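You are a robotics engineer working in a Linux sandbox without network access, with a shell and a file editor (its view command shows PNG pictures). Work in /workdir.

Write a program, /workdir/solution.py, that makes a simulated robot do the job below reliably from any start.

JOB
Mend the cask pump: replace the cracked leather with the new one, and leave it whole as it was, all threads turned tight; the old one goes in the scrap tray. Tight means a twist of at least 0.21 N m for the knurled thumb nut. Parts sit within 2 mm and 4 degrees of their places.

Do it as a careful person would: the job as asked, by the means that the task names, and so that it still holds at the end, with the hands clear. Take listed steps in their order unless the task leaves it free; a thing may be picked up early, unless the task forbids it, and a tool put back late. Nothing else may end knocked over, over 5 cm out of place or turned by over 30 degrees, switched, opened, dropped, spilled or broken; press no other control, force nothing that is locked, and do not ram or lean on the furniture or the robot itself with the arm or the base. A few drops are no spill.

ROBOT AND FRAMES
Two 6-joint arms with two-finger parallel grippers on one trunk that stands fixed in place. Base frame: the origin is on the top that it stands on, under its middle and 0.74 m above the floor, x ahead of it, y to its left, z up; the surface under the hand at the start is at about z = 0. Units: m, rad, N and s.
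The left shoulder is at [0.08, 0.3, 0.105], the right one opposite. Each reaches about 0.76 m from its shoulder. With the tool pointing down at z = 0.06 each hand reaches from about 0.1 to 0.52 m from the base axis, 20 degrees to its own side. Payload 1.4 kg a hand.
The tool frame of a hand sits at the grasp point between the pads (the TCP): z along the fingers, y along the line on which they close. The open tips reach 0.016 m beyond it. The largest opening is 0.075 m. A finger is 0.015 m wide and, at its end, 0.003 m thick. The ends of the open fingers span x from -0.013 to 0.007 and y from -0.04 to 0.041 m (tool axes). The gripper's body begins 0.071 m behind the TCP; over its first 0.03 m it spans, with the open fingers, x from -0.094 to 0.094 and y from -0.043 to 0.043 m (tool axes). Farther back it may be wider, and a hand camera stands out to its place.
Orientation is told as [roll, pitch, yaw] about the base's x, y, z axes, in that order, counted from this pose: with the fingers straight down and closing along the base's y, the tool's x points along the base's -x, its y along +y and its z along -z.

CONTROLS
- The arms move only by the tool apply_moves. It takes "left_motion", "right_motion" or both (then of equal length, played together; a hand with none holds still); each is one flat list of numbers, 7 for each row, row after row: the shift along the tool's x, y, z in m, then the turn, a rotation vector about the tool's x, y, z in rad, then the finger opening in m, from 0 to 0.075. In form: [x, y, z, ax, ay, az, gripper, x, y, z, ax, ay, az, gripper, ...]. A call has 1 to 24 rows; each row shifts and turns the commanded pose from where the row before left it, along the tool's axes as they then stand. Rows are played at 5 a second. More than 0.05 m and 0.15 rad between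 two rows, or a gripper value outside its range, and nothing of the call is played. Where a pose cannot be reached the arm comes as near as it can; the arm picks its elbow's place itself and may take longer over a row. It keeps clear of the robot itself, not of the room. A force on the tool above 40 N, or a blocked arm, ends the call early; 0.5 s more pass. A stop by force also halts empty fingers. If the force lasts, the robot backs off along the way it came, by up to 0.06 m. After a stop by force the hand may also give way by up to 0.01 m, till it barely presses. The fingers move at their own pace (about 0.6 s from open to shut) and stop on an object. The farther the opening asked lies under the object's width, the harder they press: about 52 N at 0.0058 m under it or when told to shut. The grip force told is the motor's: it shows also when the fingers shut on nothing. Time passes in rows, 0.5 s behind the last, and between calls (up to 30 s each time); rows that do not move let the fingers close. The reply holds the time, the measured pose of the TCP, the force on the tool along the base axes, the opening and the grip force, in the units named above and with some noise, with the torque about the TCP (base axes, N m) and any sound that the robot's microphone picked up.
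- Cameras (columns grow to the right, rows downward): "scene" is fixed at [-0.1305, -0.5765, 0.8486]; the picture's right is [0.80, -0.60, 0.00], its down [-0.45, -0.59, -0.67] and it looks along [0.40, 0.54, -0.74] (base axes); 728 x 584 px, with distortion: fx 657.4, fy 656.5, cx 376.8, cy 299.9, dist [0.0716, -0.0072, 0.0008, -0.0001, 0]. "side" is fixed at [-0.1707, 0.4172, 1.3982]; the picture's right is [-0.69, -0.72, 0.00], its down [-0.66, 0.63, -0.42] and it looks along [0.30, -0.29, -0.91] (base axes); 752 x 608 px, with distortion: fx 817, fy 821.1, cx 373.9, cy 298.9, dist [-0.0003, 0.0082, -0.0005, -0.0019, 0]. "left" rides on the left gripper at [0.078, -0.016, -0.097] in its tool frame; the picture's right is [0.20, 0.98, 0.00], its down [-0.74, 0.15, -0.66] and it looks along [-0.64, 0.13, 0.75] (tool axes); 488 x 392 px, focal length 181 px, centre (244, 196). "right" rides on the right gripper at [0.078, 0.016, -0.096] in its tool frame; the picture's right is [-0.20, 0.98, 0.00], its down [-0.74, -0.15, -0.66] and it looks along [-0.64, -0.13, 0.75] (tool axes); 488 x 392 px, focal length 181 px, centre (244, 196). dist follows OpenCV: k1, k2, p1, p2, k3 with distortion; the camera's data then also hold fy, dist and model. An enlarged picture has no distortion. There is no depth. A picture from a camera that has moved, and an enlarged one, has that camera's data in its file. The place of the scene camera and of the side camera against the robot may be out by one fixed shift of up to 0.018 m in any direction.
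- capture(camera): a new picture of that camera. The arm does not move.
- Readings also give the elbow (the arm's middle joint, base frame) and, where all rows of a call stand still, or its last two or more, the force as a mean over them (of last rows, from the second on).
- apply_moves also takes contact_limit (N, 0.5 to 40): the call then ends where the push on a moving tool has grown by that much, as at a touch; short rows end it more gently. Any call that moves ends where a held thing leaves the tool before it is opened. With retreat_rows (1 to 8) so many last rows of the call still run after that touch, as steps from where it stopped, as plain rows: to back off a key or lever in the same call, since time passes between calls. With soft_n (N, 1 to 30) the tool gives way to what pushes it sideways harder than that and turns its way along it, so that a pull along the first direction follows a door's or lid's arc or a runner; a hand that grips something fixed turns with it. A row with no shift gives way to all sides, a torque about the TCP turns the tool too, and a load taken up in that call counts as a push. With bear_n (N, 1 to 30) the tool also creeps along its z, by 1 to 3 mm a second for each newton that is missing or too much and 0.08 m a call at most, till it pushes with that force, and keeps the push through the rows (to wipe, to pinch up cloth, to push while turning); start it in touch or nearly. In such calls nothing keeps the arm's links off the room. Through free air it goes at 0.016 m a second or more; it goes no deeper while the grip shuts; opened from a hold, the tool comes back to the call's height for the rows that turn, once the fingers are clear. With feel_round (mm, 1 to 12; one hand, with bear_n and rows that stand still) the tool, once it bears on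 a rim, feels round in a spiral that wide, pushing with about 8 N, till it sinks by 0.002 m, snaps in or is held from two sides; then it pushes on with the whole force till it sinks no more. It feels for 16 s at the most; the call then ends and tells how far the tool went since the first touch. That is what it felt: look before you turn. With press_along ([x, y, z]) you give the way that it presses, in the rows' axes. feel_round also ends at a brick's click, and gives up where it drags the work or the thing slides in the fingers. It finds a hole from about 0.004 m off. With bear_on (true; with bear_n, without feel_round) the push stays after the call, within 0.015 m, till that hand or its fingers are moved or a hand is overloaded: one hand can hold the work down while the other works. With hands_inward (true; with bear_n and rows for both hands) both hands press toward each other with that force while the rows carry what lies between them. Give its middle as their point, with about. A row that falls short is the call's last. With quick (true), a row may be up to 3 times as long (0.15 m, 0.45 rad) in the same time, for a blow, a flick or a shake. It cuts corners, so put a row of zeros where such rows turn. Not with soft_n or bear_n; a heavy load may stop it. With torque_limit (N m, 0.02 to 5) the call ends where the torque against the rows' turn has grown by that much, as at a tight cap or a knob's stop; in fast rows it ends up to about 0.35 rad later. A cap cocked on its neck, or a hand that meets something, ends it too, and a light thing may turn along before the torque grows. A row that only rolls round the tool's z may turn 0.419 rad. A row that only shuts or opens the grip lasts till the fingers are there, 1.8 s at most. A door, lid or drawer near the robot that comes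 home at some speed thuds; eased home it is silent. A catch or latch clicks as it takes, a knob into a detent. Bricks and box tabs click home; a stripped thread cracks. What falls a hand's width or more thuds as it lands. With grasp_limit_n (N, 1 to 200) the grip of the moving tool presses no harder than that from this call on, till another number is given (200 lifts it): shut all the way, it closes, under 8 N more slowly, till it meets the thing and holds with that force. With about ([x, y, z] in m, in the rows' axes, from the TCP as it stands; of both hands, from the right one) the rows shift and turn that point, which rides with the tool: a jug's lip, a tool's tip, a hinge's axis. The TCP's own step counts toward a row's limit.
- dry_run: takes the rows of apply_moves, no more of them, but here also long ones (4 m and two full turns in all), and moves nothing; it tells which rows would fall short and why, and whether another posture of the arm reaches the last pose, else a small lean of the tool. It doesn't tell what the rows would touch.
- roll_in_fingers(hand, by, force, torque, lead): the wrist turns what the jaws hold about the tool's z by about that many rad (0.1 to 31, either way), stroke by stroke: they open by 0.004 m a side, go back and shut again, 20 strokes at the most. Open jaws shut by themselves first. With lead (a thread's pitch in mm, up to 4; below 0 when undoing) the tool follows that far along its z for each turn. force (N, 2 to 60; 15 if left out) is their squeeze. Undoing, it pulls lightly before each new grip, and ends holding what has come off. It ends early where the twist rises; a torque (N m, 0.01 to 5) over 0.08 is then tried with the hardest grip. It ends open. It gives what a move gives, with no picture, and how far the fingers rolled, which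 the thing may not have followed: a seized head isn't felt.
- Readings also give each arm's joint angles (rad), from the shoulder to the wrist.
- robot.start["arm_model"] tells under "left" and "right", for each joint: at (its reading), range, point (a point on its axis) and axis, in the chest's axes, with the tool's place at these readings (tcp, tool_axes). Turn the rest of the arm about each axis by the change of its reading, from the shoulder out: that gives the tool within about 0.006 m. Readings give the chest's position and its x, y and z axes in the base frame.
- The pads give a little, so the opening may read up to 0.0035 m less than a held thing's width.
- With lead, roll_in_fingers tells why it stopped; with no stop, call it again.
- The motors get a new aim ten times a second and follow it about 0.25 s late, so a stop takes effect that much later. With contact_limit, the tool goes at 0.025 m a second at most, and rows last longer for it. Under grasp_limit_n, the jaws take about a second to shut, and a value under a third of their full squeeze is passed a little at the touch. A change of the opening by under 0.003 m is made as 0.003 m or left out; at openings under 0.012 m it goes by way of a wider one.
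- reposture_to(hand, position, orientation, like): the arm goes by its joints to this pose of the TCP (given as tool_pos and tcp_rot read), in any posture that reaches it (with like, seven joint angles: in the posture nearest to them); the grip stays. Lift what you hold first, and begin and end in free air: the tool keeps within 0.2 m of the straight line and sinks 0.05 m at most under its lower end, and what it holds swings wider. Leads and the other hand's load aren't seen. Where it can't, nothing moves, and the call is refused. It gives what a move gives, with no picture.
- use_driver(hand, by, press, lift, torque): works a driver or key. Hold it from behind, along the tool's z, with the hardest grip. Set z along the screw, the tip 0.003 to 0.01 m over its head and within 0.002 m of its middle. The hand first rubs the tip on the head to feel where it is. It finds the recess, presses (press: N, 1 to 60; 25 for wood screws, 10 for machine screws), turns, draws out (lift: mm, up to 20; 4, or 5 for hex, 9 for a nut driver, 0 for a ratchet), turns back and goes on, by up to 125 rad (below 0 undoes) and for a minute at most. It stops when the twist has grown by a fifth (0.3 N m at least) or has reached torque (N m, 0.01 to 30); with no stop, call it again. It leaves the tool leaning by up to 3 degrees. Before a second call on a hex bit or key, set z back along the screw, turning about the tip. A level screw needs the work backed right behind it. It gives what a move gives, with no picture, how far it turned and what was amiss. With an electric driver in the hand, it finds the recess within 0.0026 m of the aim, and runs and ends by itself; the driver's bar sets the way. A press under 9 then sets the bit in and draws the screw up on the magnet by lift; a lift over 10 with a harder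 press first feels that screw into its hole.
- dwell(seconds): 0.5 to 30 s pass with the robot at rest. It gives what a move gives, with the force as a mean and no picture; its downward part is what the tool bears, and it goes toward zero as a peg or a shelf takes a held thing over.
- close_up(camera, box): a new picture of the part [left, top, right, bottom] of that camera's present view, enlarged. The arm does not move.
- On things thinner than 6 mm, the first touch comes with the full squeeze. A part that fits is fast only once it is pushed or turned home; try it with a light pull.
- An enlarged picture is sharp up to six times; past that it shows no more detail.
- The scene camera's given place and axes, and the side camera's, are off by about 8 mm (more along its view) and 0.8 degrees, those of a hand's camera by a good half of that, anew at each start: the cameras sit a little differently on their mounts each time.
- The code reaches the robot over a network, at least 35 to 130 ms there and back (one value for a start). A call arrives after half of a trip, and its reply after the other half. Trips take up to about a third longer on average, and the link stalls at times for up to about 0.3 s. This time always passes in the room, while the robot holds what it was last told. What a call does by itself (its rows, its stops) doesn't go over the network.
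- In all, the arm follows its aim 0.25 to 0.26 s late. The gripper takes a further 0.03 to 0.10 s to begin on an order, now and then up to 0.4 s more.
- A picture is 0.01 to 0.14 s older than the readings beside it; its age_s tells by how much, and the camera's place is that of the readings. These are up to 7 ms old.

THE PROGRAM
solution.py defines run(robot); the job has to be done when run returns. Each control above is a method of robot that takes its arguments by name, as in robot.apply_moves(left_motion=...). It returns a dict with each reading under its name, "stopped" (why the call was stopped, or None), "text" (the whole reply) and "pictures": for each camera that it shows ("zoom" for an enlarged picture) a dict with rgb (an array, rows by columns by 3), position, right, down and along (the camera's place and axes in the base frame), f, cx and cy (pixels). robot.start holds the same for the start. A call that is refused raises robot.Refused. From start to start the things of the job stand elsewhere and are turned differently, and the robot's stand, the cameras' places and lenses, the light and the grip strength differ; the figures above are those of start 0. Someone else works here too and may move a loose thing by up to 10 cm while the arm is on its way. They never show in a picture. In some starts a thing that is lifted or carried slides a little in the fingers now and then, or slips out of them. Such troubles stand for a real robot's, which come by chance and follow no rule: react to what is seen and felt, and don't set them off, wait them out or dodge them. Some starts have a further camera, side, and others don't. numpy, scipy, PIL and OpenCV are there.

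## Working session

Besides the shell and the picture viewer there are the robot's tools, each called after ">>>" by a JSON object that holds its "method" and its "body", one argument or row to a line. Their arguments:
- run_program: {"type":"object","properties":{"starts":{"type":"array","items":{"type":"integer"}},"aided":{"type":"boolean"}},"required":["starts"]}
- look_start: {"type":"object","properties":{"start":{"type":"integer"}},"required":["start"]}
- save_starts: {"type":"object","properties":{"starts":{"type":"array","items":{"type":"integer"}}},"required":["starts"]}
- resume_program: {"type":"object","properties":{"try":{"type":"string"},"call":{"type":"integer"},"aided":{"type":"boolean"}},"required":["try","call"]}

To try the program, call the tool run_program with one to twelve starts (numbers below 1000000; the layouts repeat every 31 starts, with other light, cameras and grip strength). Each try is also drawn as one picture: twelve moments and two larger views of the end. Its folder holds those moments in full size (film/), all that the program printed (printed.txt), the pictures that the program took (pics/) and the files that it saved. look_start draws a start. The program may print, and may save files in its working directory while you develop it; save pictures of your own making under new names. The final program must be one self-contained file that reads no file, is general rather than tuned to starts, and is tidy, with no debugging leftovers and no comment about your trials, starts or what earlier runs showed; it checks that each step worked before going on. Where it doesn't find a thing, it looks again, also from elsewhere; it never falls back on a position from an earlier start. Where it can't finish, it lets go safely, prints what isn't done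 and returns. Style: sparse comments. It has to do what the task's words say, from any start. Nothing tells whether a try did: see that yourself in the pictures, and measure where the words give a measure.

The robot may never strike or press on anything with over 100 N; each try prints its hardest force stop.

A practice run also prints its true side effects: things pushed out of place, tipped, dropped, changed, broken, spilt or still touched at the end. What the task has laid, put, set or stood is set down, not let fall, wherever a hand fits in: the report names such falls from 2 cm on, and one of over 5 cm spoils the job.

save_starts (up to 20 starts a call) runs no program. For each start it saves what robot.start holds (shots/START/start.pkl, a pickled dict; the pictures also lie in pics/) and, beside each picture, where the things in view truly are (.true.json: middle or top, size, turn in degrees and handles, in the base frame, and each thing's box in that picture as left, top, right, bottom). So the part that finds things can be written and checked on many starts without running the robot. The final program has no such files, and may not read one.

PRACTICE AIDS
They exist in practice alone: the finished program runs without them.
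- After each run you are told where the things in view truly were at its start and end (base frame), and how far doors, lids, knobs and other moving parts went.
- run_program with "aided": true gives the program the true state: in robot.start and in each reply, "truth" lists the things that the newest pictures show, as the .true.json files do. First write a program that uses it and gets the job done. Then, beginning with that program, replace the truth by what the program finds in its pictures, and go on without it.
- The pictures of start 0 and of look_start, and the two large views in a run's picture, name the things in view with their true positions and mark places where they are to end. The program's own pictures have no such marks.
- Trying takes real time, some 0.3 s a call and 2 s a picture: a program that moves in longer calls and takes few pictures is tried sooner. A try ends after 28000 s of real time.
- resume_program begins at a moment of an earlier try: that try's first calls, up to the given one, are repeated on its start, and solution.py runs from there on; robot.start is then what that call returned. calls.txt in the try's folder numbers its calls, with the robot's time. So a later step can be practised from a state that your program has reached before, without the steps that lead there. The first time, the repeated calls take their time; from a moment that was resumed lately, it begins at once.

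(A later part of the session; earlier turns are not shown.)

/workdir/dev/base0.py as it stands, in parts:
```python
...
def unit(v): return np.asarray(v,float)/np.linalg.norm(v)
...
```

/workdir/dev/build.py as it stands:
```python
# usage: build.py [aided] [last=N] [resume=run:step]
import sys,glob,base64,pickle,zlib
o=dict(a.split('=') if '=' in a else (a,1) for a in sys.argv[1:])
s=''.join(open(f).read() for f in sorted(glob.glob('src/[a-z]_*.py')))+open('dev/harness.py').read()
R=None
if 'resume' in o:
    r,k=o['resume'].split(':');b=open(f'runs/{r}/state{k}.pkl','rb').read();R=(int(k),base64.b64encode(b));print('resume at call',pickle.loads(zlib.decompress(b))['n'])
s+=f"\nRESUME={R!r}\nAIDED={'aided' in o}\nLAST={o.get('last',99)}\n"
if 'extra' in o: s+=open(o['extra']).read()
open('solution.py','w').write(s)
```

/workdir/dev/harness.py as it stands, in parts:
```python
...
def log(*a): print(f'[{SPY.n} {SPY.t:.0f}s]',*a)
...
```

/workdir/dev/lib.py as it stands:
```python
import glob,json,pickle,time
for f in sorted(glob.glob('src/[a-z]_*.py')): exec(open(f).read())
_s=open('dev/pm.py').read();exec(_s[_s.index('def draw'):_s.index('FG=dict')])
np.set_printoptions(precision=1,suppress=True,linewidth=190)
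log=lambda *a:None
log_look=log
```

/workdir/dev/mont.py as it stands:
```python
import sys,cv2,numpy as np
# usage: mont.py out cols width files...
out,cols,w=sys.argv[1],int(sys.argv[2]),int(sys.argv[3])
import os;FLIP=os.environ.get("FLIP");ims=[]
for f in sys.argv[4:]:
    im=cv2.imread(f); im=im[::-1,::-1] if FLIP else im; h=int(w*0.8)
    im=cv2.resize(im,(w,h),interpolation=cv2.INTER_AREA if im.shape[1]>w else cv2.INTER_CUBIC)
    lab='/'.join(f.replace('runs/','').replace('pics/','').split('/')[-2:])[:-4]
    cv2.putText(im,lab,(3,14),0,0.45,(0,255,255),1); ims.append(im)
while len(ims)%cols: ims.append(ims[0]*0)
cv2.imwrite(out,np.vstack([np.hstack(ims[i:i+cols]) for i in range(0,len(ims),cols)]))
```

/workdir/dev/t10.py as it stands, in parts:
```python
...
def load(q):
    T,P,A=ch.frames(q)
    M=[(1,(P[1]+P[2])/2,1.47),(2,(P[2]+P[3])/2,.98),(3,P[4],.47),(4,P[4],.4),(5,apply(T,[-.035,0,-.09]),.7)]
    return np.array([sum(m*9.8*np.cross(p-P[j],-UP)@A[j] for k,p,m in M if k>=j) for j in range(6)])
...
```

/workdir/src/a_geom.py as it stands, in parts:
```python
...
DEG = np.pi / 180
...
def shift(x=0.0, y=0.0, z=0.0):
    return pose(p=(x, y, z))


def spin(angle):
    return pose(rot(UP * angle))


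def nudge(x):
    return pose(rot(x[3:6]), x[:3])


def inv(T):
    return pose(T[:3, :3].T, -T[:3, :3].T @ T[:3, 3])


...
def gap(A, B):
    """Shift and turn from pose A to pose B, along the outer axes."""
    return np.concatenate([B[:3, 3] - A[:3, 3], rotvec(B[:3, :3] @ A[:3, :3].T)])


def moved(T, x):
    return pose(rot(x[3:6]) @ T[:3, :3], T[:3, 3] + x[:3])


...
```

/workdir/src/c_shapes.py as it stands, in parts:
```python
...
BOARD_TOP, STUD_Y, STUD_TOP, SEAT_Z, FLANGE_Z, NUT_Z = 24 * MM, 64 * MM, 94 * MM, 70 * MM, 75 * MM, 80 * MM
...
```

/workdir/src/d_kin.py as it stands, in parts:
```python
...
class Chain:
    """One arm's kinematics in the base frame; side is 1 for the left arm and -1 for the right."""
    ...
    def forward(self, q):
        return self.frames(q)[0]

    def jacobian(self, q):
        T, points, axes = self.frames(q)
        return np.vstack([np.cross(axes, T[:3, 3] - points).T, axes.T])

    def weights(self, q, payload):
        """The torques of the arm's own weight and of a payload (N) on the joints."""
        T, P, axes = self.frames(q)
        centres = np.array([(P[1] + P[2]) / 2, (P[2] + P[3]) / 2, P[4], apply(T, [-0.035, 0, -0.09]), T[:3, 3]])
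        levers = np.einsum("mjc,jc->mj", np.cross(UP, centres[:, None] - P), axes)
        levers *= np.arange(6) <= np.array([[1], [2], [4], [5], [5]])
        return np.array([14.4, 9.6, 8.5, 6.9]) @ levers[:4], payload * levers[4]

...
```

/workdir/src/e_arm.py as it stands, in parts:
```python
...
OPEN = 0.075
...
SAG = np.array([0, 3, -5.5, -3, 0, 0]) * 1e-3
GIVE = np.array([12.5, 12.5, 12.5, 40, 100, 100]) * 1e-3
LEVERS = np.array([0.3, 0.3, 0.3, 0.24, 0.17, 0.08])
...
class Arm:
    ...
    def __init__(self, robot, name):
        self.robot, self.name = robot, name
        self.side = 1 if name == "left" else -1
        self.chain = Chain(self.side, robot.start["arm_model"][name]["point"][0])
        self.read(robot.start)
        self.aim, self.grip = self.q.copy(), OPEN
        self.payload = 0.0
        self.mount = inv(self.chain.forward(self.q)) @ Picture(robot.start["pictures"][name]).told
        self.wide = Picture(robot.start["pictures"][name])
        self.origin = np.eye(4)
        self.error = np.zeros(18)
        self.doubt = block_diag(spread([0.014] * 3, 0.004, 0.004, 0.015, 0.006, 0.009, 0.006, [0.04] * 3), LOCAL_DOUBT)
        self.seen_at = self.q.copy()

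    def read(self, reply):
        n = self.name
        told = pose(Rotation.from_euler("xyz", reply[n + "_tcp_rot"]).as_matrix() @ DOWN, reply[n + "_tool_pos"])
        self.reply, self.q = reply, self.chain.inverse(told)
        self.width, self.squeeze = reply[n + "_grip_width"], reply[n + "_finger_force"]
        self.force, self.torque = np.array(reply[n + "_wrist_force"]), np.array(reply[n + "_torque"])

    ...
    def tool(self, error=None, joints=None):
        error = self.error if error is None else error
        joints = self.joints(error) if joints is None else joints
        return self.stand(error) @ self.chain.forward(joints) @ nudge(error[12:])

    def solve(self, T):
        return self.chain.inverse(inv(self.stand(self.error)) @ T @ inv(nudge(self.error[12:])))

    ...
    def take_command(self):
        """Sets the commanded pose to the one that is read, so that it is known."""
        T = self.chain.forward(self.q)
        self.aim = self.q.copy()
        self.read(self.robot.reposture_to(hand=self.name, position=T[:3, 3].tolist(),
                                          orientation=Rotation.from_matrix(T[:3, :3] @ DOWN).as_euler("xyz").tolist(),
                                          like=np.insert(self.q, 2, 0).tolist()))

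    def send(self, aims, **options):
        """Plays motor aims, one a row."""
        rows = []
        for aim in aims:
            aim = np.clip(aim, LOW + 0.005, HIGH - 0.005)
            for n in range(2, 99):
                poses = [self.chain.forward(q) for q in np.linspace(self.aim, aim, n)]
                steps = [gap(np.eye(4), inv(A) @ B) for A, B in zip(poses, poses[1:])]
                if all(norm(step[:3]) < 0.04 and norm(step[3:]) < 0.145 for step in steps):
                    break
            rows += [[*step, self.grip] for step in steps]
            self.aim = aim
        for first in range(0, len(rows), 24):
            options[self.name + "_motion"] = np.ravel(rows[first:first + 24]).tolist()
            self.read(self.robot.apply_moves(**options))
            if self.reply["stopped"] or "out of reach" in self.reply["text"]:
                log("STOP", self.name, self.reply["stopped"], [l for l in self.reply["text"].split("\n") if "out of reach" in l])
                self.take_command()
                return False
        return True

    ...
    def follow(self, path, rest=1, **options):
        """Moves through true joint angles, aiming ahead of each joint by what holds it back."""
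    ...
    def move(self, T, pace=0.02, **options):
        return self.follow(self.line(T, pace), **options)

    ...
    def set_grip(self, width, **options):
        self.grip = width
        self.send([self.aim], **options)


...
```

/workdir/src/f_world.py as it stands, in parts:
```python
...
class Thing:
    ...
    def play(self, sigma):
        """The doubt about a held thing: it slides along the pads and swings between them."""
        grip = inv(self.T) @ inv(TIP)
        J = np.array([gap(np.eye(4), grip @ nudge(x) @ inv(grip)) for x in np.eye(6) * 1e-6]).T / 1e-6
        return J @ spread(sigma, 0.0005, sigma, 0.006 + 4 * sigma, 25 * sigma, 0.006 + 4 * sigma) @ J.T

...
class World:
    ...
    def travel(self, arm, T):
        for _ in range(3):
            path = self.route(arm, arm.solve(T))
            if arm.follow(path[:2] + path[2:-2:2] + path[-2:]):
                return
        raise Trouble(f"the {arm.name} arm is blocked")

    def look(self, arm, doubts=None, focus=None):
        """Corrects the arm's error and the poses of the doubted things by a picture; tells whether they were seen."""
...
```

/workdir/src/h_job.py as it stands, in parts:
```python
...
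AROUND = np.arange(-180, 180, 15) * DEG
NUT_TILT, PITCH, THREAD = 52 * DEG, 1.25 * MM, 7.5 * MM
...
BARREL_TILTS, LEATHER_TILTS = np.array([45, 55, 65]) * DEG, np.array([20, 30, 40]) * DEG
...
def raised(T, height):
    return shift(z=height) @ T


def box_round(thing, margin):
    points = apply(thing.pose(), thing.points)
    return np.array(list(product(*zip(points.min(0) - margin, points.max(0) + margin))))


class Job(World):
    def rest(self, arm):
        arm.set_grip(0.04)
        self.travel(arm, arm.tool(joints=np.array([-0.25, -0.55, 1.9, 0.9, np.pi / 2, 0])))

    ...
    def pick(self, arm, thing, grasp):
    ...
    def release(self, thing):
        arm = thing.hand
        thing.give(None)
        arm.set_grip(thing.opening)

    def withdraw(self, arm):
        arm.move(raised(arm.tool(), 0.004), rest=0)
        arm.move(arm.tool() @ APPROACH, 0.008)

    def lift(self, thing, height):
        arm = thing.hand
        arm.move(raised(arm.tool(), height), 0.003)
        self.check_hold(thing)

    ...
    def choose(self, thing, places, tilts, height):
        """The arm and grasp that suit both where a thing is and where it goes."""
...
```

View /workdir/dev/m.png

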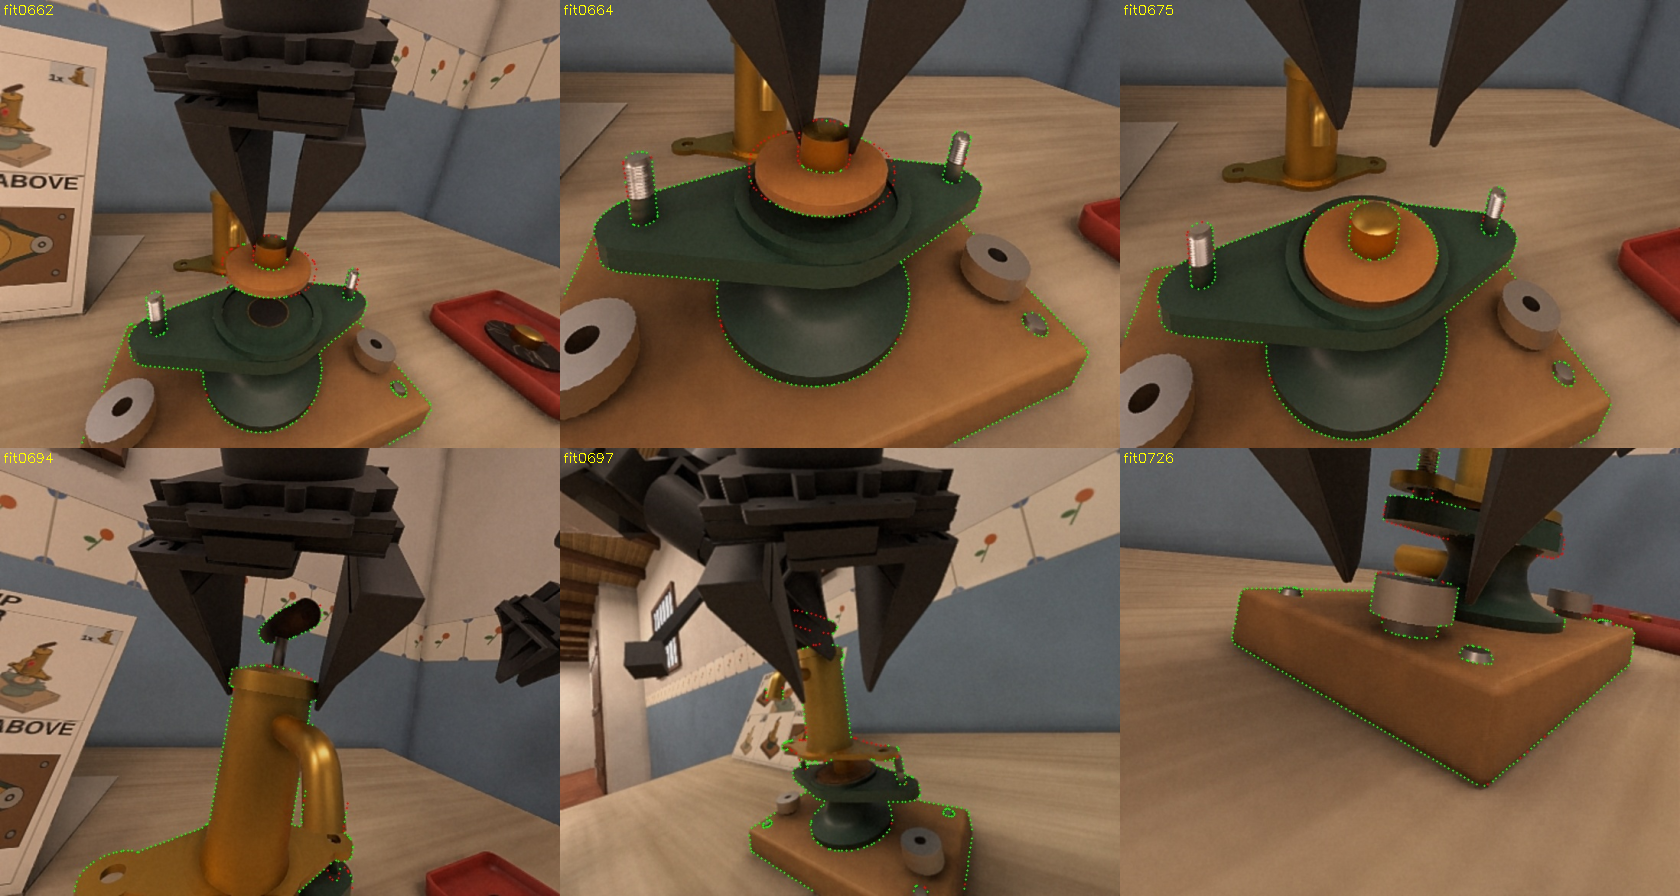

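View /workdir/runs/020_start15/film.png

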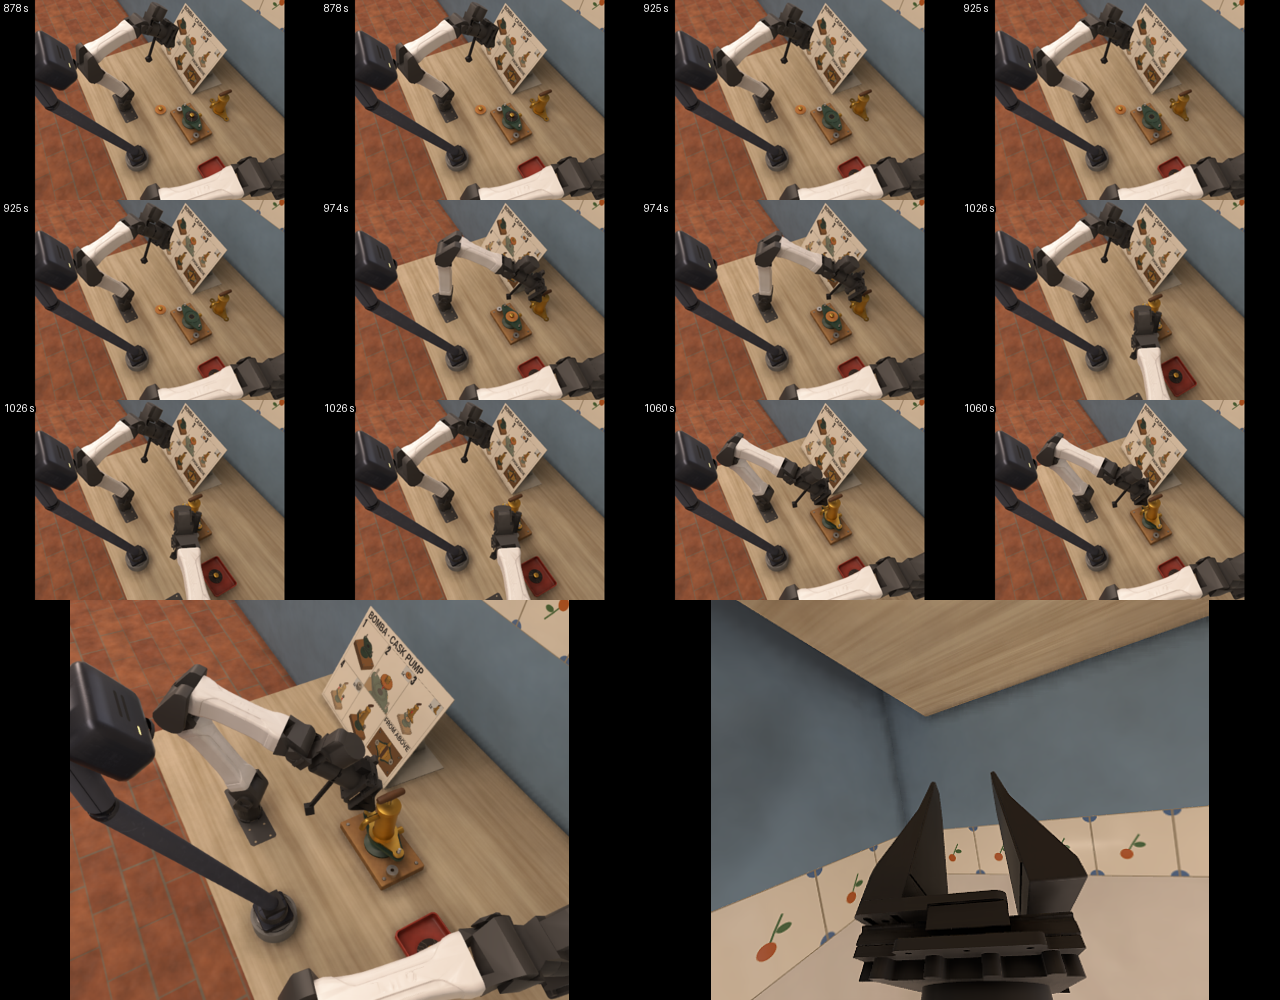

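```bash
cd /workdir && cat > solution.py <<'E'
import numpy as np
def run(robot):
    print(robot.start['text'])
    r=robot.apply_moves(left_motion=[0,0,-0.04,0,0,0,0.075]*2+[0,0,0,0,0,0,0.075])
    for c in ('left','side'):
        try:
            r=robot.capture(camera=c);print([t for t in r['truth'] if 'nut' in t['name']])
        except robot.Refused as e: print(e)
E
```

```text
(no output)
```

>>> {"method": "resume_program", "body": {
  "try": "020_start15",
  "call": 736,
  "aided": true
}}

```text
start 15: the program ran to its end; ended at 1059 s after 3 calls; force stops 0; side effects: none; picture: runs/021_start15/film.png
truly, at the start (base frame, m): new leather middle [0.215, 0.193, 0.01], turned -82.0 degrees; pump barrel middle [0.289, 0.05, 0.151], turned -90.0 degrees; knurled thumb nut middle [0.307, 0.114, 0.089], turned -90.0 degrees; knurled thumb nut middle [0.307, -0.014, 0.089], turned -90.0 degrees; scrap top [0.267, -0.22, 0.004], turned -90.0 degrees; leaflet middle [0.522, 0.403, 0.133], turned -94.0 degrees; scrap tray middle [0.267, -0.22, 0.011], turned -90.0 degrees
truly, at the end (base frame, m): pump barrel middle [0.289, 0.051, 0.151], turned -90.0 degrees; knurled thumb nut middle [0.392, 0.149, 0.009], turned -104.0 degrees; knurled thumb nut middle [0.285, -0.031, 0.033], turned -180.0 degrees; cracked leather middle [0.265, -0.219, 0.014], turned -180.0 degrees; scrap top [0.267, -0.22, 0.004], turned -90.0 degrees; scrap tray middle [0.267, -0.22, 0.011], turned -90.0 degrees; leaflet middle [0.522, 0.403, 0.133], turned -94.0 degrees
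t: 1057.2
left_tool_pos: [0.3098, 0.1271, 0.1639]
left_tcp_rot: [-0.03, -1.087, -0.642]
left_wrist_force: [-0.5, 1.1, -3.1]
left_torque: [0.01, -0.07, -0.04]
left_grip_width: 0.026
left_finger_force: 56.0
left_joint angles: [0.552, -0.651, 0.0, 2.463, 0.246, 1.459, -0.044]
left_elbow: [-0.0591, 0.3728, 0.3151]
right_tool_pos: [0.3342, -0.3652, 0.2739]
right_tcp_rot: [-0.024, -0.984, -0.171]
right_wrist_force: [0.6, 0.3, -0.2]
right_torque: [0.01, -0.06, -0.04]
right_grip_width: 0.0395
right_finger_force: 0.1
right_joint angles: [-0.251, -0.555, 0.0, 1.897, 0.815, 1.529, -0.044]
right_elbow: [-0.0549, -0.2701, 0.3299]
left joints allow a turn about the tool's z of: [2.094, -2.094]
chest position: [0.0001, -0.0, 0.1051]
chest axes: [[1.0, 0.0, 0.0], [0.0, 1.0, 0.0], [0.0, 0.0, 1.0]]
[{'name': 'knurled thumb nut', 'centre': [0.392, 0.149, 0.009], 'size': [0.028, 0.028, 0.017], 'yaw': -104.0, 'tilt': 0, 'foot_top_z': [0.0, 0.017]}, {'name': 'knurled thumb nut', 'centre': [0.285, -0.031, 0.033], 'size': [0.028, 0.028, 0.017], 'yaw': -180.0, 'tilt': 0, 'foot_top_z': [0.024, 0.041]}]
[{'name': 'knurled thumb nut', 'centre': [0.392, 0.149, 0.009], 'size': [0.028, 0.028, 0.017], 'yaw': -104.0, 'tilt': 0, 'foot_top_z': [0.0, 0.017]}, {'name': 'knurled thumb nut', 'centre': [0.285, -0.031, 0.033], 'size': [0.028, 0.028, 0.017], 'yaw': -180.0, 'tilt': 0, 'foot_top_z': [0.024, 0.041]}]
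```

```bash
cd /workdir && cat > dev/x6.py <<'E'
def _steps(self):
    def test():
        L=self.new
        arm,grasp=self.choose(L,[shift(z=SEAT_Z)@spin(a) for a in AROUND],LEATHER_TILTS,0.032)
        arm.set_grip(0.04,grasp_limit_n=6)
        self.pick(arm,L,grasp);self.lift(L,0.01)
        for f in (6,10,15,20,30,200):
            arm.set_grip(0.005,grasp_limit_n=f);arm.send([arm.aim]*4)
            log('force',f,arm.width,arm.squeeze)
            T=L.T;self.look(arm,{L:L.play(0.001)},box_round(L,0.02));L.T=T
        arm.move(raised(arm.tool(),-0.01),0.003);self.release(L);self.withdraw(arm);self.rest(arm)
        barrel=self.barrel
        arm,grasp=self.choose(barrel,[shift(z=FLANGE_Z)],BARREL_TILTS,0.035)
        self.pick(arm,barrel,grasp);T0=arm.tool()
        self.lift(barrel,0.04)
        rng=np.random.default_rng(1);D=[]
        for i in range(40):
            T=moved(raised(T0,0.04),rng.uniform(-1,1,6)*[.015,.015,.015,.04,.06,.25])
            q0=arm.q
            arm.move(T,0.005,rest=3)
            D.append(np.r_[arm.aim,arm.q,q0,arm.force,arm.torque,arm.width])
        np.save('load.npy',D)
        arm.move(raised(T0,0.02));arm.move(T0,0.003);self.release(barrel);self.withdraw(arm)
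    return [None]*5+[test]
Job.steps=_steps
E
python dev/build.py aided resume=020_start15:5 extra=dev/x6.py
```

```text
resume at call 648
```

>>> {"method": "resume_program", "body": {
  "try": "020_start15",
  "call": 648,
  "aided": true
}}

```text
start 15: the program ran to its end; ended at 1108 s after 100 calls; force stops 0; side effects: none; picture: runs/022_start15/film.png
truly, at the start (base frame, m): new leather middle [0.215, 0.193, 0.01], turned -82.0 degrees; pump barrel middle [0.289, 0.05, 0.151], turned -90.0 degrees; knurled thumb nut middle [0.307, 0.114, 0.089], turned -90.0 degrees; knurled thumb nut middle [0.307, -0.014, 0.089], turned -90.0 degrees; scrap top [0.267, -0.22, 0.004], turned -90.0 degrees; leaflet middle [0.522, 0.403, 0.133], turned -94.0 degrees; scrap tray middle [0.267, -0.22, 0.011], turned -90.0 degrees
truly, at the end (base frame, m): new leather middle [0.224, 0.183, 0.01], turned -83.0 degrees; pump barrel middle [0.465, 0.056, 0.076], turned -92.0 degrees; knurled thumb nut middle [0.29, 0.13, 0.033], turned -136.0 degrees; knurled thumb nut middle [0.285, -0.031, 0.033], turned -180.0 degrees; cracked leather middle [0.265, -0.219, 0.014], turned -180.0 degrees; scrap top [0.267, -0.22, 0.004], turned -90.0 degrees; scrap tray middle [0.267, -0.22, 0.011], turned -90.0 degrees; leaflet middle [0.522, 0.403, 0.133], turned -94.0 degrees
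[648 0s] STEP 5 cpu 1
[648 0s] choose new leather left 0.97 15 30
[652 932s] look l OK q0.93/187 [ 0.4 -0.6  0.7]  | new leather q0.98/63 [ 1.3  0.5 -0.  -0.   0.1 -0.1] err[ 1.2  0.6 -0.3] tilt 0.0/0
[655 935s] look l OK q0.85/110 [-0.1 -1.1  0.2]  | new leather q1.00/93 [ 0.1 -0.1 -0.   0.   0.1 -0.1] err[ 1.3  0.5 -0.3] tilt 0.0/0
[666 948s] force 6 0.0188 6.7
[667 948s] look l FAIL q1.00/75 [-0.3 -0.7 -0.5]  | new leather q0.50/122 [ 0.4 -0.7 -0.1 -3.   1.4  0.6] err[ 1.1  1.6 -1.2] tilt 0.4/0
[669 951s] force 10 0.0188 7.0
[670 951s] look l OK q1.00/76 [-0.4 -0.7 -0.6]  | new leather q0.51/123 [ 0.4 -0.7 -0.1 -2.7  1.2  0.6] err[ 1.2  2.4 -0.8] tilt 0.5/0
[672 954s] force 15 0.0181 12.6
[673 954s] look l FAIL q1.00/76 [-0.  -0.2 -0. ]  | new leather q0.45/125 [ 0.3 -0.2  0.   0.  -0.4  0.1] err[ 1.2  2.5 -1.4] tilt 0.4/1
[675 956s] force 20 0.0175 19.5
[676 956s] look l FAIL q1.00/75 [ 0.  -0.2 -0. ]  | new leather q0.43/124 [ 0.2  0.2  0.   1.9 -2.4 -0.1] err[ 1.3  2.7 -1.1] tilt 0.5/1
[678 959s] force 30 0.0173 26.7
[679 959s] look l FAIL q1.00/77 [-0.1 -0.5 -0.1]  | new leather q0.44/124 [ 0.1  0.3  0.   1.7 -0.5 -0.2] err[ 0.5  2.6 -0.9] tilt 0.5/1
[681 961s] force 200 0.0169 55.6
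[682 961s] look l FAIL q1.00/77 [ 0.  -0.5 -0. ]  | new leather q0.27/126 [ 0.1  0.1 -0.  -0.3  4.2 -0.1] err[ 0.8  2.4 -0.7] tilt 0.5/1
[688 972s] choose barrel left 1.0 -30 55
[691 979s] look l OK q0.00/0 [-0.  -0.   0.3]  | barrel q0.97/176 [ -0.3   0.3  -0.   -0.    0.1 -10. ] err[ 1.2 -0.1  0.1] tilt 0.0/0
[694 982s] look l OK q0.00/0 [-0.   0.2 -0.3]  | barrel q0.90/176 [ 0.4 -0.8  0.1  0.1 -0.1 -5. ] err[ 1.6 -0.8  0.1] tilt 0.0/0
[748 1108s] ALL DONE
```

```bash
cd /workdir && ls runs/022_start15 && cat > dev/t13.py <<'E'
exec(open('dev/lib.py').read())
np.set_printoptions(precision=2,suppress=True,linewidth=190)
D=np.load('runs/022_start15/load.npy')
S=pickle.load(open('shots/15/start.pkl','rb'))
ch=Chain(1,S['arm_model']['left']['point'][0])
aim,q,q0,W=D[:,:6],D[:,6:12],D[:,12:18],D[:,18:24]
print('mean wrench',W.mean(0),W.std(0),'width',D[:,24].min(),D[:,24].max())
tau=np.array([ch.jacobian(a).T@w for a,w in zip(q,W)])
own=np.array([ch.weights(a,1)[0] for a in q]);unit=np.array([ch.weights(a,1)[1] for a in q])
lag=aim-q
for j in range(6):
    A=np.c_[tau[:,j],np.ones(len(q))];c=np.linalg.lstsq(A,lag[:,j],rcond=None)[0]
    s=np.sign(q[:,j]-q0[:,j]);m=abs(q[:,j]-q0[:,j])>0.01
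    up,dn=np.median(lag[m&(s>0),j]),np.median(lag[m&(s<0),j])
    print(j,'give',c*1000,'res',np.std(A@c-lag[:,j])*1000,'| mid',(up+dn)*500,'fr',(up-dn)*500,'unit',unit[:,j].mean(),'own',own[:,j].mean())
E
python dev/t13.py; cd runs/022_start15; python ../../dev/mont.py ../../dev/m.png 3 560 fit0655.jpg fit0667.jpg fit0682.jpg
```

```text
calls.txt
film
film.png
fit0652.jpg
fit0655.jpg
fit0667.jpg
fit0670.jpg
fit0673.jpg
fit0676.jpg
fit0679.jpg
fit0682.jpg
fit0691.jpg
fit0694.jpg
load.npy
pics
printed.txt
solution.py
state6.pkl
mean wrench [ 0.08 -0.18 -6.01  0.01 -0.02  0.  ] [2.34 1.71 0.98 0.03 0.04 0.04] width 0.0533 0.0533
0 give [-12.16   4.  ] res 7.731155628220885 | mid 3.4803758355150816 fr 8.517639159356992 unit 0.0 own 0.0
1 give [  32.97 -146.48] res 22.65204650063341 | mid -53.31007919309277 fr 27.89555537205162 unit 0.46118774141904134 own 8.024419328292073
2 give [-20.93  41.7 ] res 7.429078502977519 | mid -6.890359542189972 fr 21.213471007759942 unit 0.406310166287947 own 6.257361409070834
3 give [  15.78 -119.67] res 18.964884670161048 | mid -101.41271740063347 fr 22.273662750465313 unit 0.15860427779208153 own 1.2537024614543497
4 give [-32.59   0.27] res 20.343247610618736 | mid 1.1126794649929383 fr 17.49204606499277 unit 0.00046042087304560127 own 0.0004971868289454874
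5 give [-165.72    0.19] res 9.58765050010617 | mid 3.470618761763595 fr 13.45590580458961 unit -0.0007382050341347733 own -0.0010418757413583842
```

View /workdir/dev/m.png

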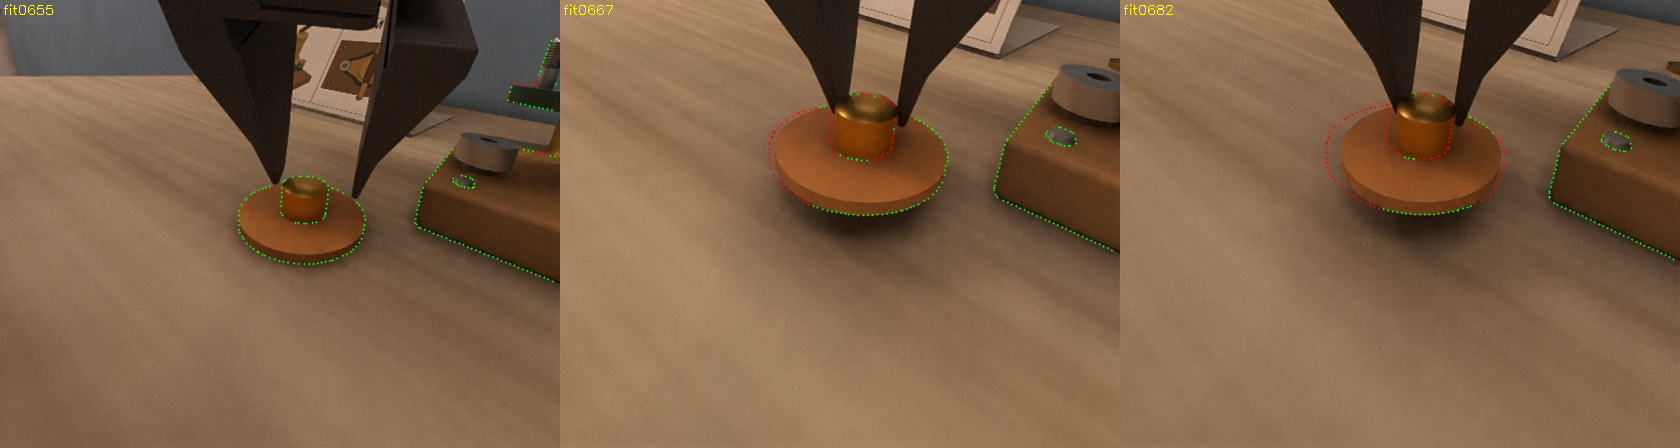

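```bash
cd /workdir && cat >> dev/t13.py <<'E'
np.set_printoptions(precision=0,suppress=True,linewidth=190)
for i in range(0,24): print(lag[i]*1000,(q[i]-q0[i])*1000,gap(ch.forward(q[i]),ch.forward(aim[i]))*1000,W[i,:3])
print(q[0]*1000)
E
python dev/t13.py | tail -25; head -12 runs/022_start15/calls.txt; sed -n '645,690p' runs/022_start15/calls.txt | tr '\n' ';'
```

```text
[  -8.  -76.   15. -119.  -11.  -17.] [-33. -14.  59. -50. -31. -72.] [  13.   -4.   50.  -78. -164.  -11.] [ 2. -2. -5.]
[ 12. -26. -28. -90.   9.  20.] [  15.   60. -125.   40.    8.  106.] [  14.  -14.   41.  -80. -119.    7.] [-3.  2. -6.]
[  -4.  -82.   14. -126.  -16.  -11.] [ -5. -84. 169. -85. -22. -92.] [  12.   -7.   54.  -91. -172.  -15.] [ 3. -3. -5.]
[ 11. -27. -23. -82.  28.  17.] [ 120.   36. -135.  142.  306.  257.] [  13.  -11.   36.  -77. -112.   21.] [-1.  2. -7.]
[  -4.  -50.    8. -122.   -0.  -14.] [ -66.   -3.   36. -100.  -35.  -54.] [  14.   -6.   43.  -75. -144.   -4.] [ 1. -1. -4.]
[ 12. -20. -34. -73.  26.  17.] [ 58.  55. -98. 136.  16.  14.] [  14.  -13.   36.  -73. -109.   19.] [-2.  2. -8.]
[  -7.  -80.   16. -123.   -8.   14.] [-35. -84. 142. -88. -71.   4.] [  12.   -6.   51. -115. -150.    8.] [ 3. -2. -6.]
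[ -4. -23. -34. -98.  -0.  -9.] [ -11.   59. -119.   33.  -34.  -69.] [  20.  -10.   43.  -75. -134.   -1.] [-3.  1. -7.]
[  14.  -76.    9. -117.   26.  -14.] [  8. -81. 134. -49.  45. -14.] [  10.   -8.   52.  -78. -166.    1.] [ 3. -3. -4.]
[ -6. -25. -28. -76. -12. -10.] [ -19.   83. -175.  160. -161.  -73.] [  16.   -8.   36.  -68. -110.  -10.] [-3.  1. -7.]
[  -5.  -65.   18. -120.  -20.  -11.] [-29.  -4.  19. -40. -99. -66.] [  11.   -7.   43.  -87. -144.  -18.] [ 1. -1. -5.]
[  14.  -79.   14. -125.   19.   17.] [ 13. -67. 124. -98. 109.  14.] [   9.  -10.   53. -102. -160.   11.] [ 2. -2. -5.]
[  11.  -24.  -34. -105.   17.   19.] [  21.   96. -103.   13.  145.  213.] [  18.  -16.   45.  -95. -137.   14.] [-3.  2. -8.]
[ -5. -85. -29. -74. -32.  -8.] [-135.   -8.   -9.   62. -374. -286.] [  11.   -7.   65.  -88. -169.  -26.] [-0. -2. -8.]
[  15.  -79.   18. -131.   11.   18.] [ 80.  -0.   5. -62.  98.  65.] [   8.  -12.   54. -100. -161.    5.] [ 2. -0. -5.]
[   9.  -85.   18. -127.    4.   19.] [ 17. -16.  95. -97.  59.  39.] [   9.  -10.   57. -109. -161.    4.] [ 4. -0. -5.]
[ 12. -82.  15. -79.  15.  -9.] [ -1. -48.  10. 113.  11. -19.] [   5.   -6.   44.  -59. -135.   -5.] [ 2. -1. -6.]
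[  -8.  -26.  -27. -111.  -31.   -9.] [ -74.   62. -119.   17. -148.  -91.] [  20.  -10.   44.  -80. -146.  -22.] [-2.  1. -7.]
[  13.  -50.   15. -128.   20.   18.] [ 107.    0.   88. -131.  301.  220.] [  11.  -11.   41.  -91. -138.   14.] [ 1. -1. -5.]
[ -4. -66. -26. -84. -12.  -9.] [ -33.   -2.  -63.  113. -145. -100.] [  14.   -7.   57.  -87. -154.  -11.] [-0. -1. -6.]
[  -4.  -82.   15. -122.  -16.  -10.] [-56. -48.  60. -19. -76. -62.] [  11.   -6.   53.  -85. -170.  -15.] [ 3. -2. -5.]
[  13.  -83.   16. -130.   15.   18.] [105. -12.  79. -81. 168. 108.] [  10.  -12.   55. -113. -162.   10.] [ 3. -2. -4.]
[ -6. -25. -32. -73.  22.  16.] [ -25.   71. -186.  161.  125.   79.] [  18.   -4.   37.  -68. -114.   33.] [-3.  2. -7.]
[  -5.  -81.   15. -119.  -29.  -12.] [ -85.  -20.  145. -170. -373. -274.] [  11.   -7.   53.  -88. -165.  -26.] [ 2. -2. -6.]
[ 489.  183. 1862.  196. 1512.  -63.]
1 0.8 s reposture_to
2 0.9 s close_up
3 1.8 s reposture_to
4 1.9 s close_up
5 3.1 s apply_moves
6 7.6 s apply_moves
7 8.7 s apply_moves
8 13.2 s apply_moves
9 18.1 s apply_moves
10 18.1 s capture
11 22.8 s apply_moves
12 22.9 s capture
645 918.9 s apply_moves;646 919.0 s close_up;647 919.9 s apply_moves;648 924.7 s apply_moves;649 926.2 s apply_moves;650 927.0 s apply_moves;651 931.8 s apply_moves;652 931.9 s capture;653 933.2 s apply_moves;654 935.1 s apply_moves;655 935.2 s close_up;656 936.4 s apply_moves;657 937.3 s apply_moves;658 938.3 s apply_moves;659 939.3 s apply_moves;660 940.2 s apply_moves;661 941.2 s apply_moves;662 942.2 s apply_moves;663 944.7 s apply_moves;664 946.3 s apply_moves;665 947.1 s apply_moves;666 948.5 s apply_moves;667 948.5 s close_up;668 949.4 s apply_moves;669 950.8 s apply_moves;670 950.9 s close_up;671 952.3 s apply_moves;672 953.7 s apply_moves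;673 953.8 s close_up;674 954.7 s apply_moves;675 956.1 s apply_moves;676 956.1 s close_up;677 957.5 s apply_moves;678 958.9 s apply_moves;679 959.0 s close_up;680 959.9 s apply_moves;681 961.3 s apply_moves;682 961.4 s close_up;683 963.1 s apply_moves;684 964.0 s apply_moves;685 964.8 s apply_moves;686 966.7 s apply_moves;687 967.5 s apply_moves;688 972.1 s apply_moves;689 973.4 s apply_moves;690 979.0 s apply_moves;
```

```bash
cd /workdir && cat > dev/x7.py <<'E'
def _steps(self):
    def test():
        arm=self.arms[0];self.rest(self.arms[1]);self.rest(arm)
        nut=self.nuts[0];axis=shift(-0.02,0.1,0.11)
        self.travel(arm,axis@nut.grasp(-25*DEG,NUT_TILT))
        for mode in (0,1,2):
            arm.take_command()
            for i in range(13):
                arm.follow([arm.solve(axis@nut.grasp(a*DEG,NUT_TILT)) for a in np.linspace(-25,-100,13)],rest=1 if mode!=1 else 0)
                if mode==2: arm.set_grip(0.015)
                arm.follow([arm.solve(raised(axis,0.003)@nut.grasp(a*DEG,NUT_TILT)) for a in np.linspace(-100,-25,15)],rest=1 if mode!=1 else 0)
                if mode==2: arm.set_grip(0.041)
                if i%3==0: log(mode,gap(arm.chain.forward(arm.q),arm.chain.forward(arm.aim))*1000)
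    return [test]
Job.steps=_steps
E
python dev/build.py aided extra=dev/x7.py; grep -n "un \|pull\|put\|STOP\|TEXT" runs/017_start15/printed.txt | cut -c1-120 | awk 'NR%4==0' | head -30
```

```text
15:[53 91s] un -0.06 [ 0.4 -0.1  2.2] [ 1.1  1.  -2.5]
19:[93 145s] un -0.05 [ 0.4 -0.1  2.6] [ 2.6  0.7 -4. ]
23:[136 202s] un -0.08 [ 1.1 -0.5  3.5] [ 1.9 -0.5 -3. ]
27:[178 258s] un -0.06 [ 0.3 -0.2  4.5] [-0.1  1.9 -1.5]
31:[220 314s] un -0.04 [ 0.7 -0.   5.9] [ 0.4  0.7 -1.8]
35:[264 372s] un -0.06 [ 0.3 -0.1  6.7] [-0.8  2.  -1.7]
39:[307 429s] un -0.04 [0.9 0.4 7.6] [-1.4  2.  -0.5]
50:[352 490s] un -0.04 [-1.4 -0.9  0.8] [-1.6  0.1  0.1]
54:[388 543s] un -0.05 [-2.3  1.1  1. ] [-3.7 -0.1  0.1]
59:[422 593s] un -0.05 [-2.4  1.3  2.8] [-3.4  0.6  0.3]
63:[466 654s] un -0.04 [-2.7  0.4  3.5] [-3.7 -1.6 -1.1]
67:[498 704s] un -0.09 [-2.4  1.3  5.4] [-3.1  0.7 -0.2]
71:[534 757s] un -0.08 [-2.7  0.8  6.6] [-3.2  1.1 -0.4]
75:[561 796s] un -0.04 [-1.6  0.4  8. ] [-2.3  0.   0.1]
```

>>> {"method": "run_program", "body": {
  "starts": [15],
  "aided": true
}}

```text
start 15: the program ran to its end; ended at 321 s after 116 calls; force stops 0; side effects: none; picture: runs/023_start15/film.png
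truly, at the start (base frame, m): new leather middle [0.215, 0.193, 0.01], turned -82.0 degrees; pump barrel middle [0.289, 0.05, 0.151], turned -90.0 degrees; knurled thumb nut middle [0.307, 0.114, 0.089], turned -90.0 degrees; knurled thumb nut middle [0.307, -0.014, 0.089], turned -90.0 degrees; scrap top [0.267, -0.22, 0.004], turned -90.0 degrees; leaflet middle [0.522, 0.403, 0.133], turned -94.0 degrees; scrap tray middle [0.267, -0.22, 0.011], turned -90.0 degrees
truly, at the end (base frame, m): new leather middle [0.215, 0.193, 0.01], turned -82.0 degrees; pump barrel middle [0.289, 0.05, 0.151], turned -90.0 degrees; knurled thumb nut middle [0.307, 0.114, 0.089], turned -90.0 degrees; knurled thumb nut middle [0.307, -0.014, 0.089], turned -90.0 degrees; scrap top [0.267, -0.22, 0.004], turned -90.0 degrees; scrap tray middle [0.267, -0.22, 0.011], turned -90.0 degrees; leaflet middle [0.522, 0.403, 0.133], turned -94.0 degrees
[2 1s] mount True
[4 2s] mount True
[4 2s] STEP 0 cpu 1
[12 25s] 0 [ 0.6  0.6  4.1 -5.   2.3 22.6]
[18 46s] 0 [ 0.4 -1.   5.2 -4.6  3.2 23.6]
[24 68s] 0 [ 1.1 -0.8  5.5 -5.6  2.6 19.8]
[30 90s] 0 [-0.2 -1.9  5.6 -8.3  3.9 24.9]
[36 111s] 0 [-0.2 -1.9  5.6 -7.5  1.3 20.2]
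[39 119s] 1 [ 2.1  2.6  6.  -7.4 -5.4 46.2]
[45 139s] 1 [ 2.3  2.1  6.  -5.9  0.6 46.6]
[51 160s] 1 [ 1.8  1.2  6.4 -7.3 -0.9 47.8]
[57 180s] 1 [ 0.9 -0.   5.2 -7.5  1.4 49.2]
[63 201s] 1 [ 0.9 -0.   6.5 -9.7 -3.1 46.3]
[68 211s] 2 [ 0.2 -0.4  5.1 -1.2  1.6 11.3]
[80 238s] 2 [-0.2 -1.5  5.5 -9.2 -2.4 11.3]
[92 266s] 2 [-0.8 -1.9  4.7 -6.7  3.1  9.2]
[104 293s] 2 [-0.5 -2.7  5.4 -7.8  3.6  5.7]
[116 321s] 2 [ -1.   -2.6   5.4 -10.3   2.6   8.3]
[116 321s] ALL DONE
```

```bash
cd /workdir && python - <<'E'
p='src/e_arm.py';s=open(p).read()
s=s.replace('''            rows += [[*step, self.grip] for step in steps]
            self.aim = aim
''','''            for T in poses[1:]:
                step = np.round(gap(np.eye(4), inv(self.command) @ T), 4)
                self.command = self.command @ nudge(step)
                rows.append([*step, self.grip])
            self.aim = aim
''')
s=s.replace('''        T = self.chain.forward(self.q)
        self.aim = self.q.copy()
''','''        T = self.command = self.chain.forward(self.q)
        self.aim = self.q.copy()
''')
s=s.replace('''        self.aim, self.grip = self.q.copy(), OPEN
''','''        self.aim, self.command, self.grip = self.q.copy(), self.chain.forward(self.q), OPEN
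''')
s=s.replace('GIVE = np.array([12.5, 12.5, 12.5, 40, 100, 100])','GIVE = np.array([12.5, 12.5, 12.5, 100, 100, 100])')
open(p,'w').write(s)
E
sed -i 's/for mode in (0,1,2)/for mode in (0,2)/; s/range(13)/range(25)/; s/i%3/i%6/' dev/x7.py; python dev/build.py aided extra=dev/x7.py
```

```text
(no output)
```

>>> {"method": "run_program", "body": {
  "starts": [15],
  "aided": true
}}

```text
start 15: the program ran to its end; ended at 428 s after 161 calls; force stops 0; side effects: none; picture: runs/024_start15/film.png
truly, at the start (base frame, m): new leather middle [0.215, 0.193, 0.01], turned -82.0 degrees; pump barrel middle [0.289, 0.05, 0.151], turned -90.0 degrees; knurled thumb nut middle [0.307, 0.114, 0.089], turned -90.0 degrees; knurled thumb nut middle [0.307, -0.014, 0.089], turned -90.0 degrees; scrap top [0.267, -0.22, 0.004], turned -90.0 degrees; leaflet middle [0.522, 0.403, 0.133], turned -94.0 degrees; scrap tray middle [0.267, -0.22, 0.011], turned -90.0 degrees
truly, at the end (base frame, m): new leather middle [0.215, 0.193, 0.01], turned -82.0 degrees; pump barrel middle [0.289, 0.05, 0.151], turned -90.0 degrees; knurled thumb nut middle [0.307, 0.114, 0.089], turned -90.0 degrees; knurled thumb nut middle [0.307, -0.014, 0.089], turned -90.0 degrees; scrap top [0.267, -0.22, 0.004], turned -90.0 degrees; scrap tray middle [0.267, -0.22, 0.011], turned -90.0 degrees; leaflet middle [0.522, 0.403, 0.133], turned -94.0 degrees
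[2 1s] mount True
[4 2s] mount True
[4 2s] STEP 0 cpu 1
[12 25s] 0 [ 1.4 -0.1  5.2 -3.5  2.7 20.2]
[24 68s] 0 [ 1.5 -0.3  5.4 -6.   1.7 17.8]
[36 111s] 0 [ 0.7 -0.2  5.8 -8.6  1.8 21.7]
[48 154s] 0 [  1.3   0.3   4.4 -12.9  -2.8  24.3]
[60 198s] 0 [  0.7  -0.9   5.5 -13.2  -0.5  17.8]
[65 208s] 2 [ 0.2 -1.1  5.  -4.5  2.  10.4]
[89 262s] 2 [ 0.7 -1.4  5.5 -7.1  2.2 11.2]
[113 317s] 2 [ 0.1 -0.9  5.5 -9.1  0.9  9.7]
[137 372s] 2 [  0.8  -0.8   5.3 -11.8  -3.4  11.9]
[161 428s] 2 [ 0.2 -0.9  4.1 -7.3 -1.1 12.8]
[161 428s] ALL DONE
```

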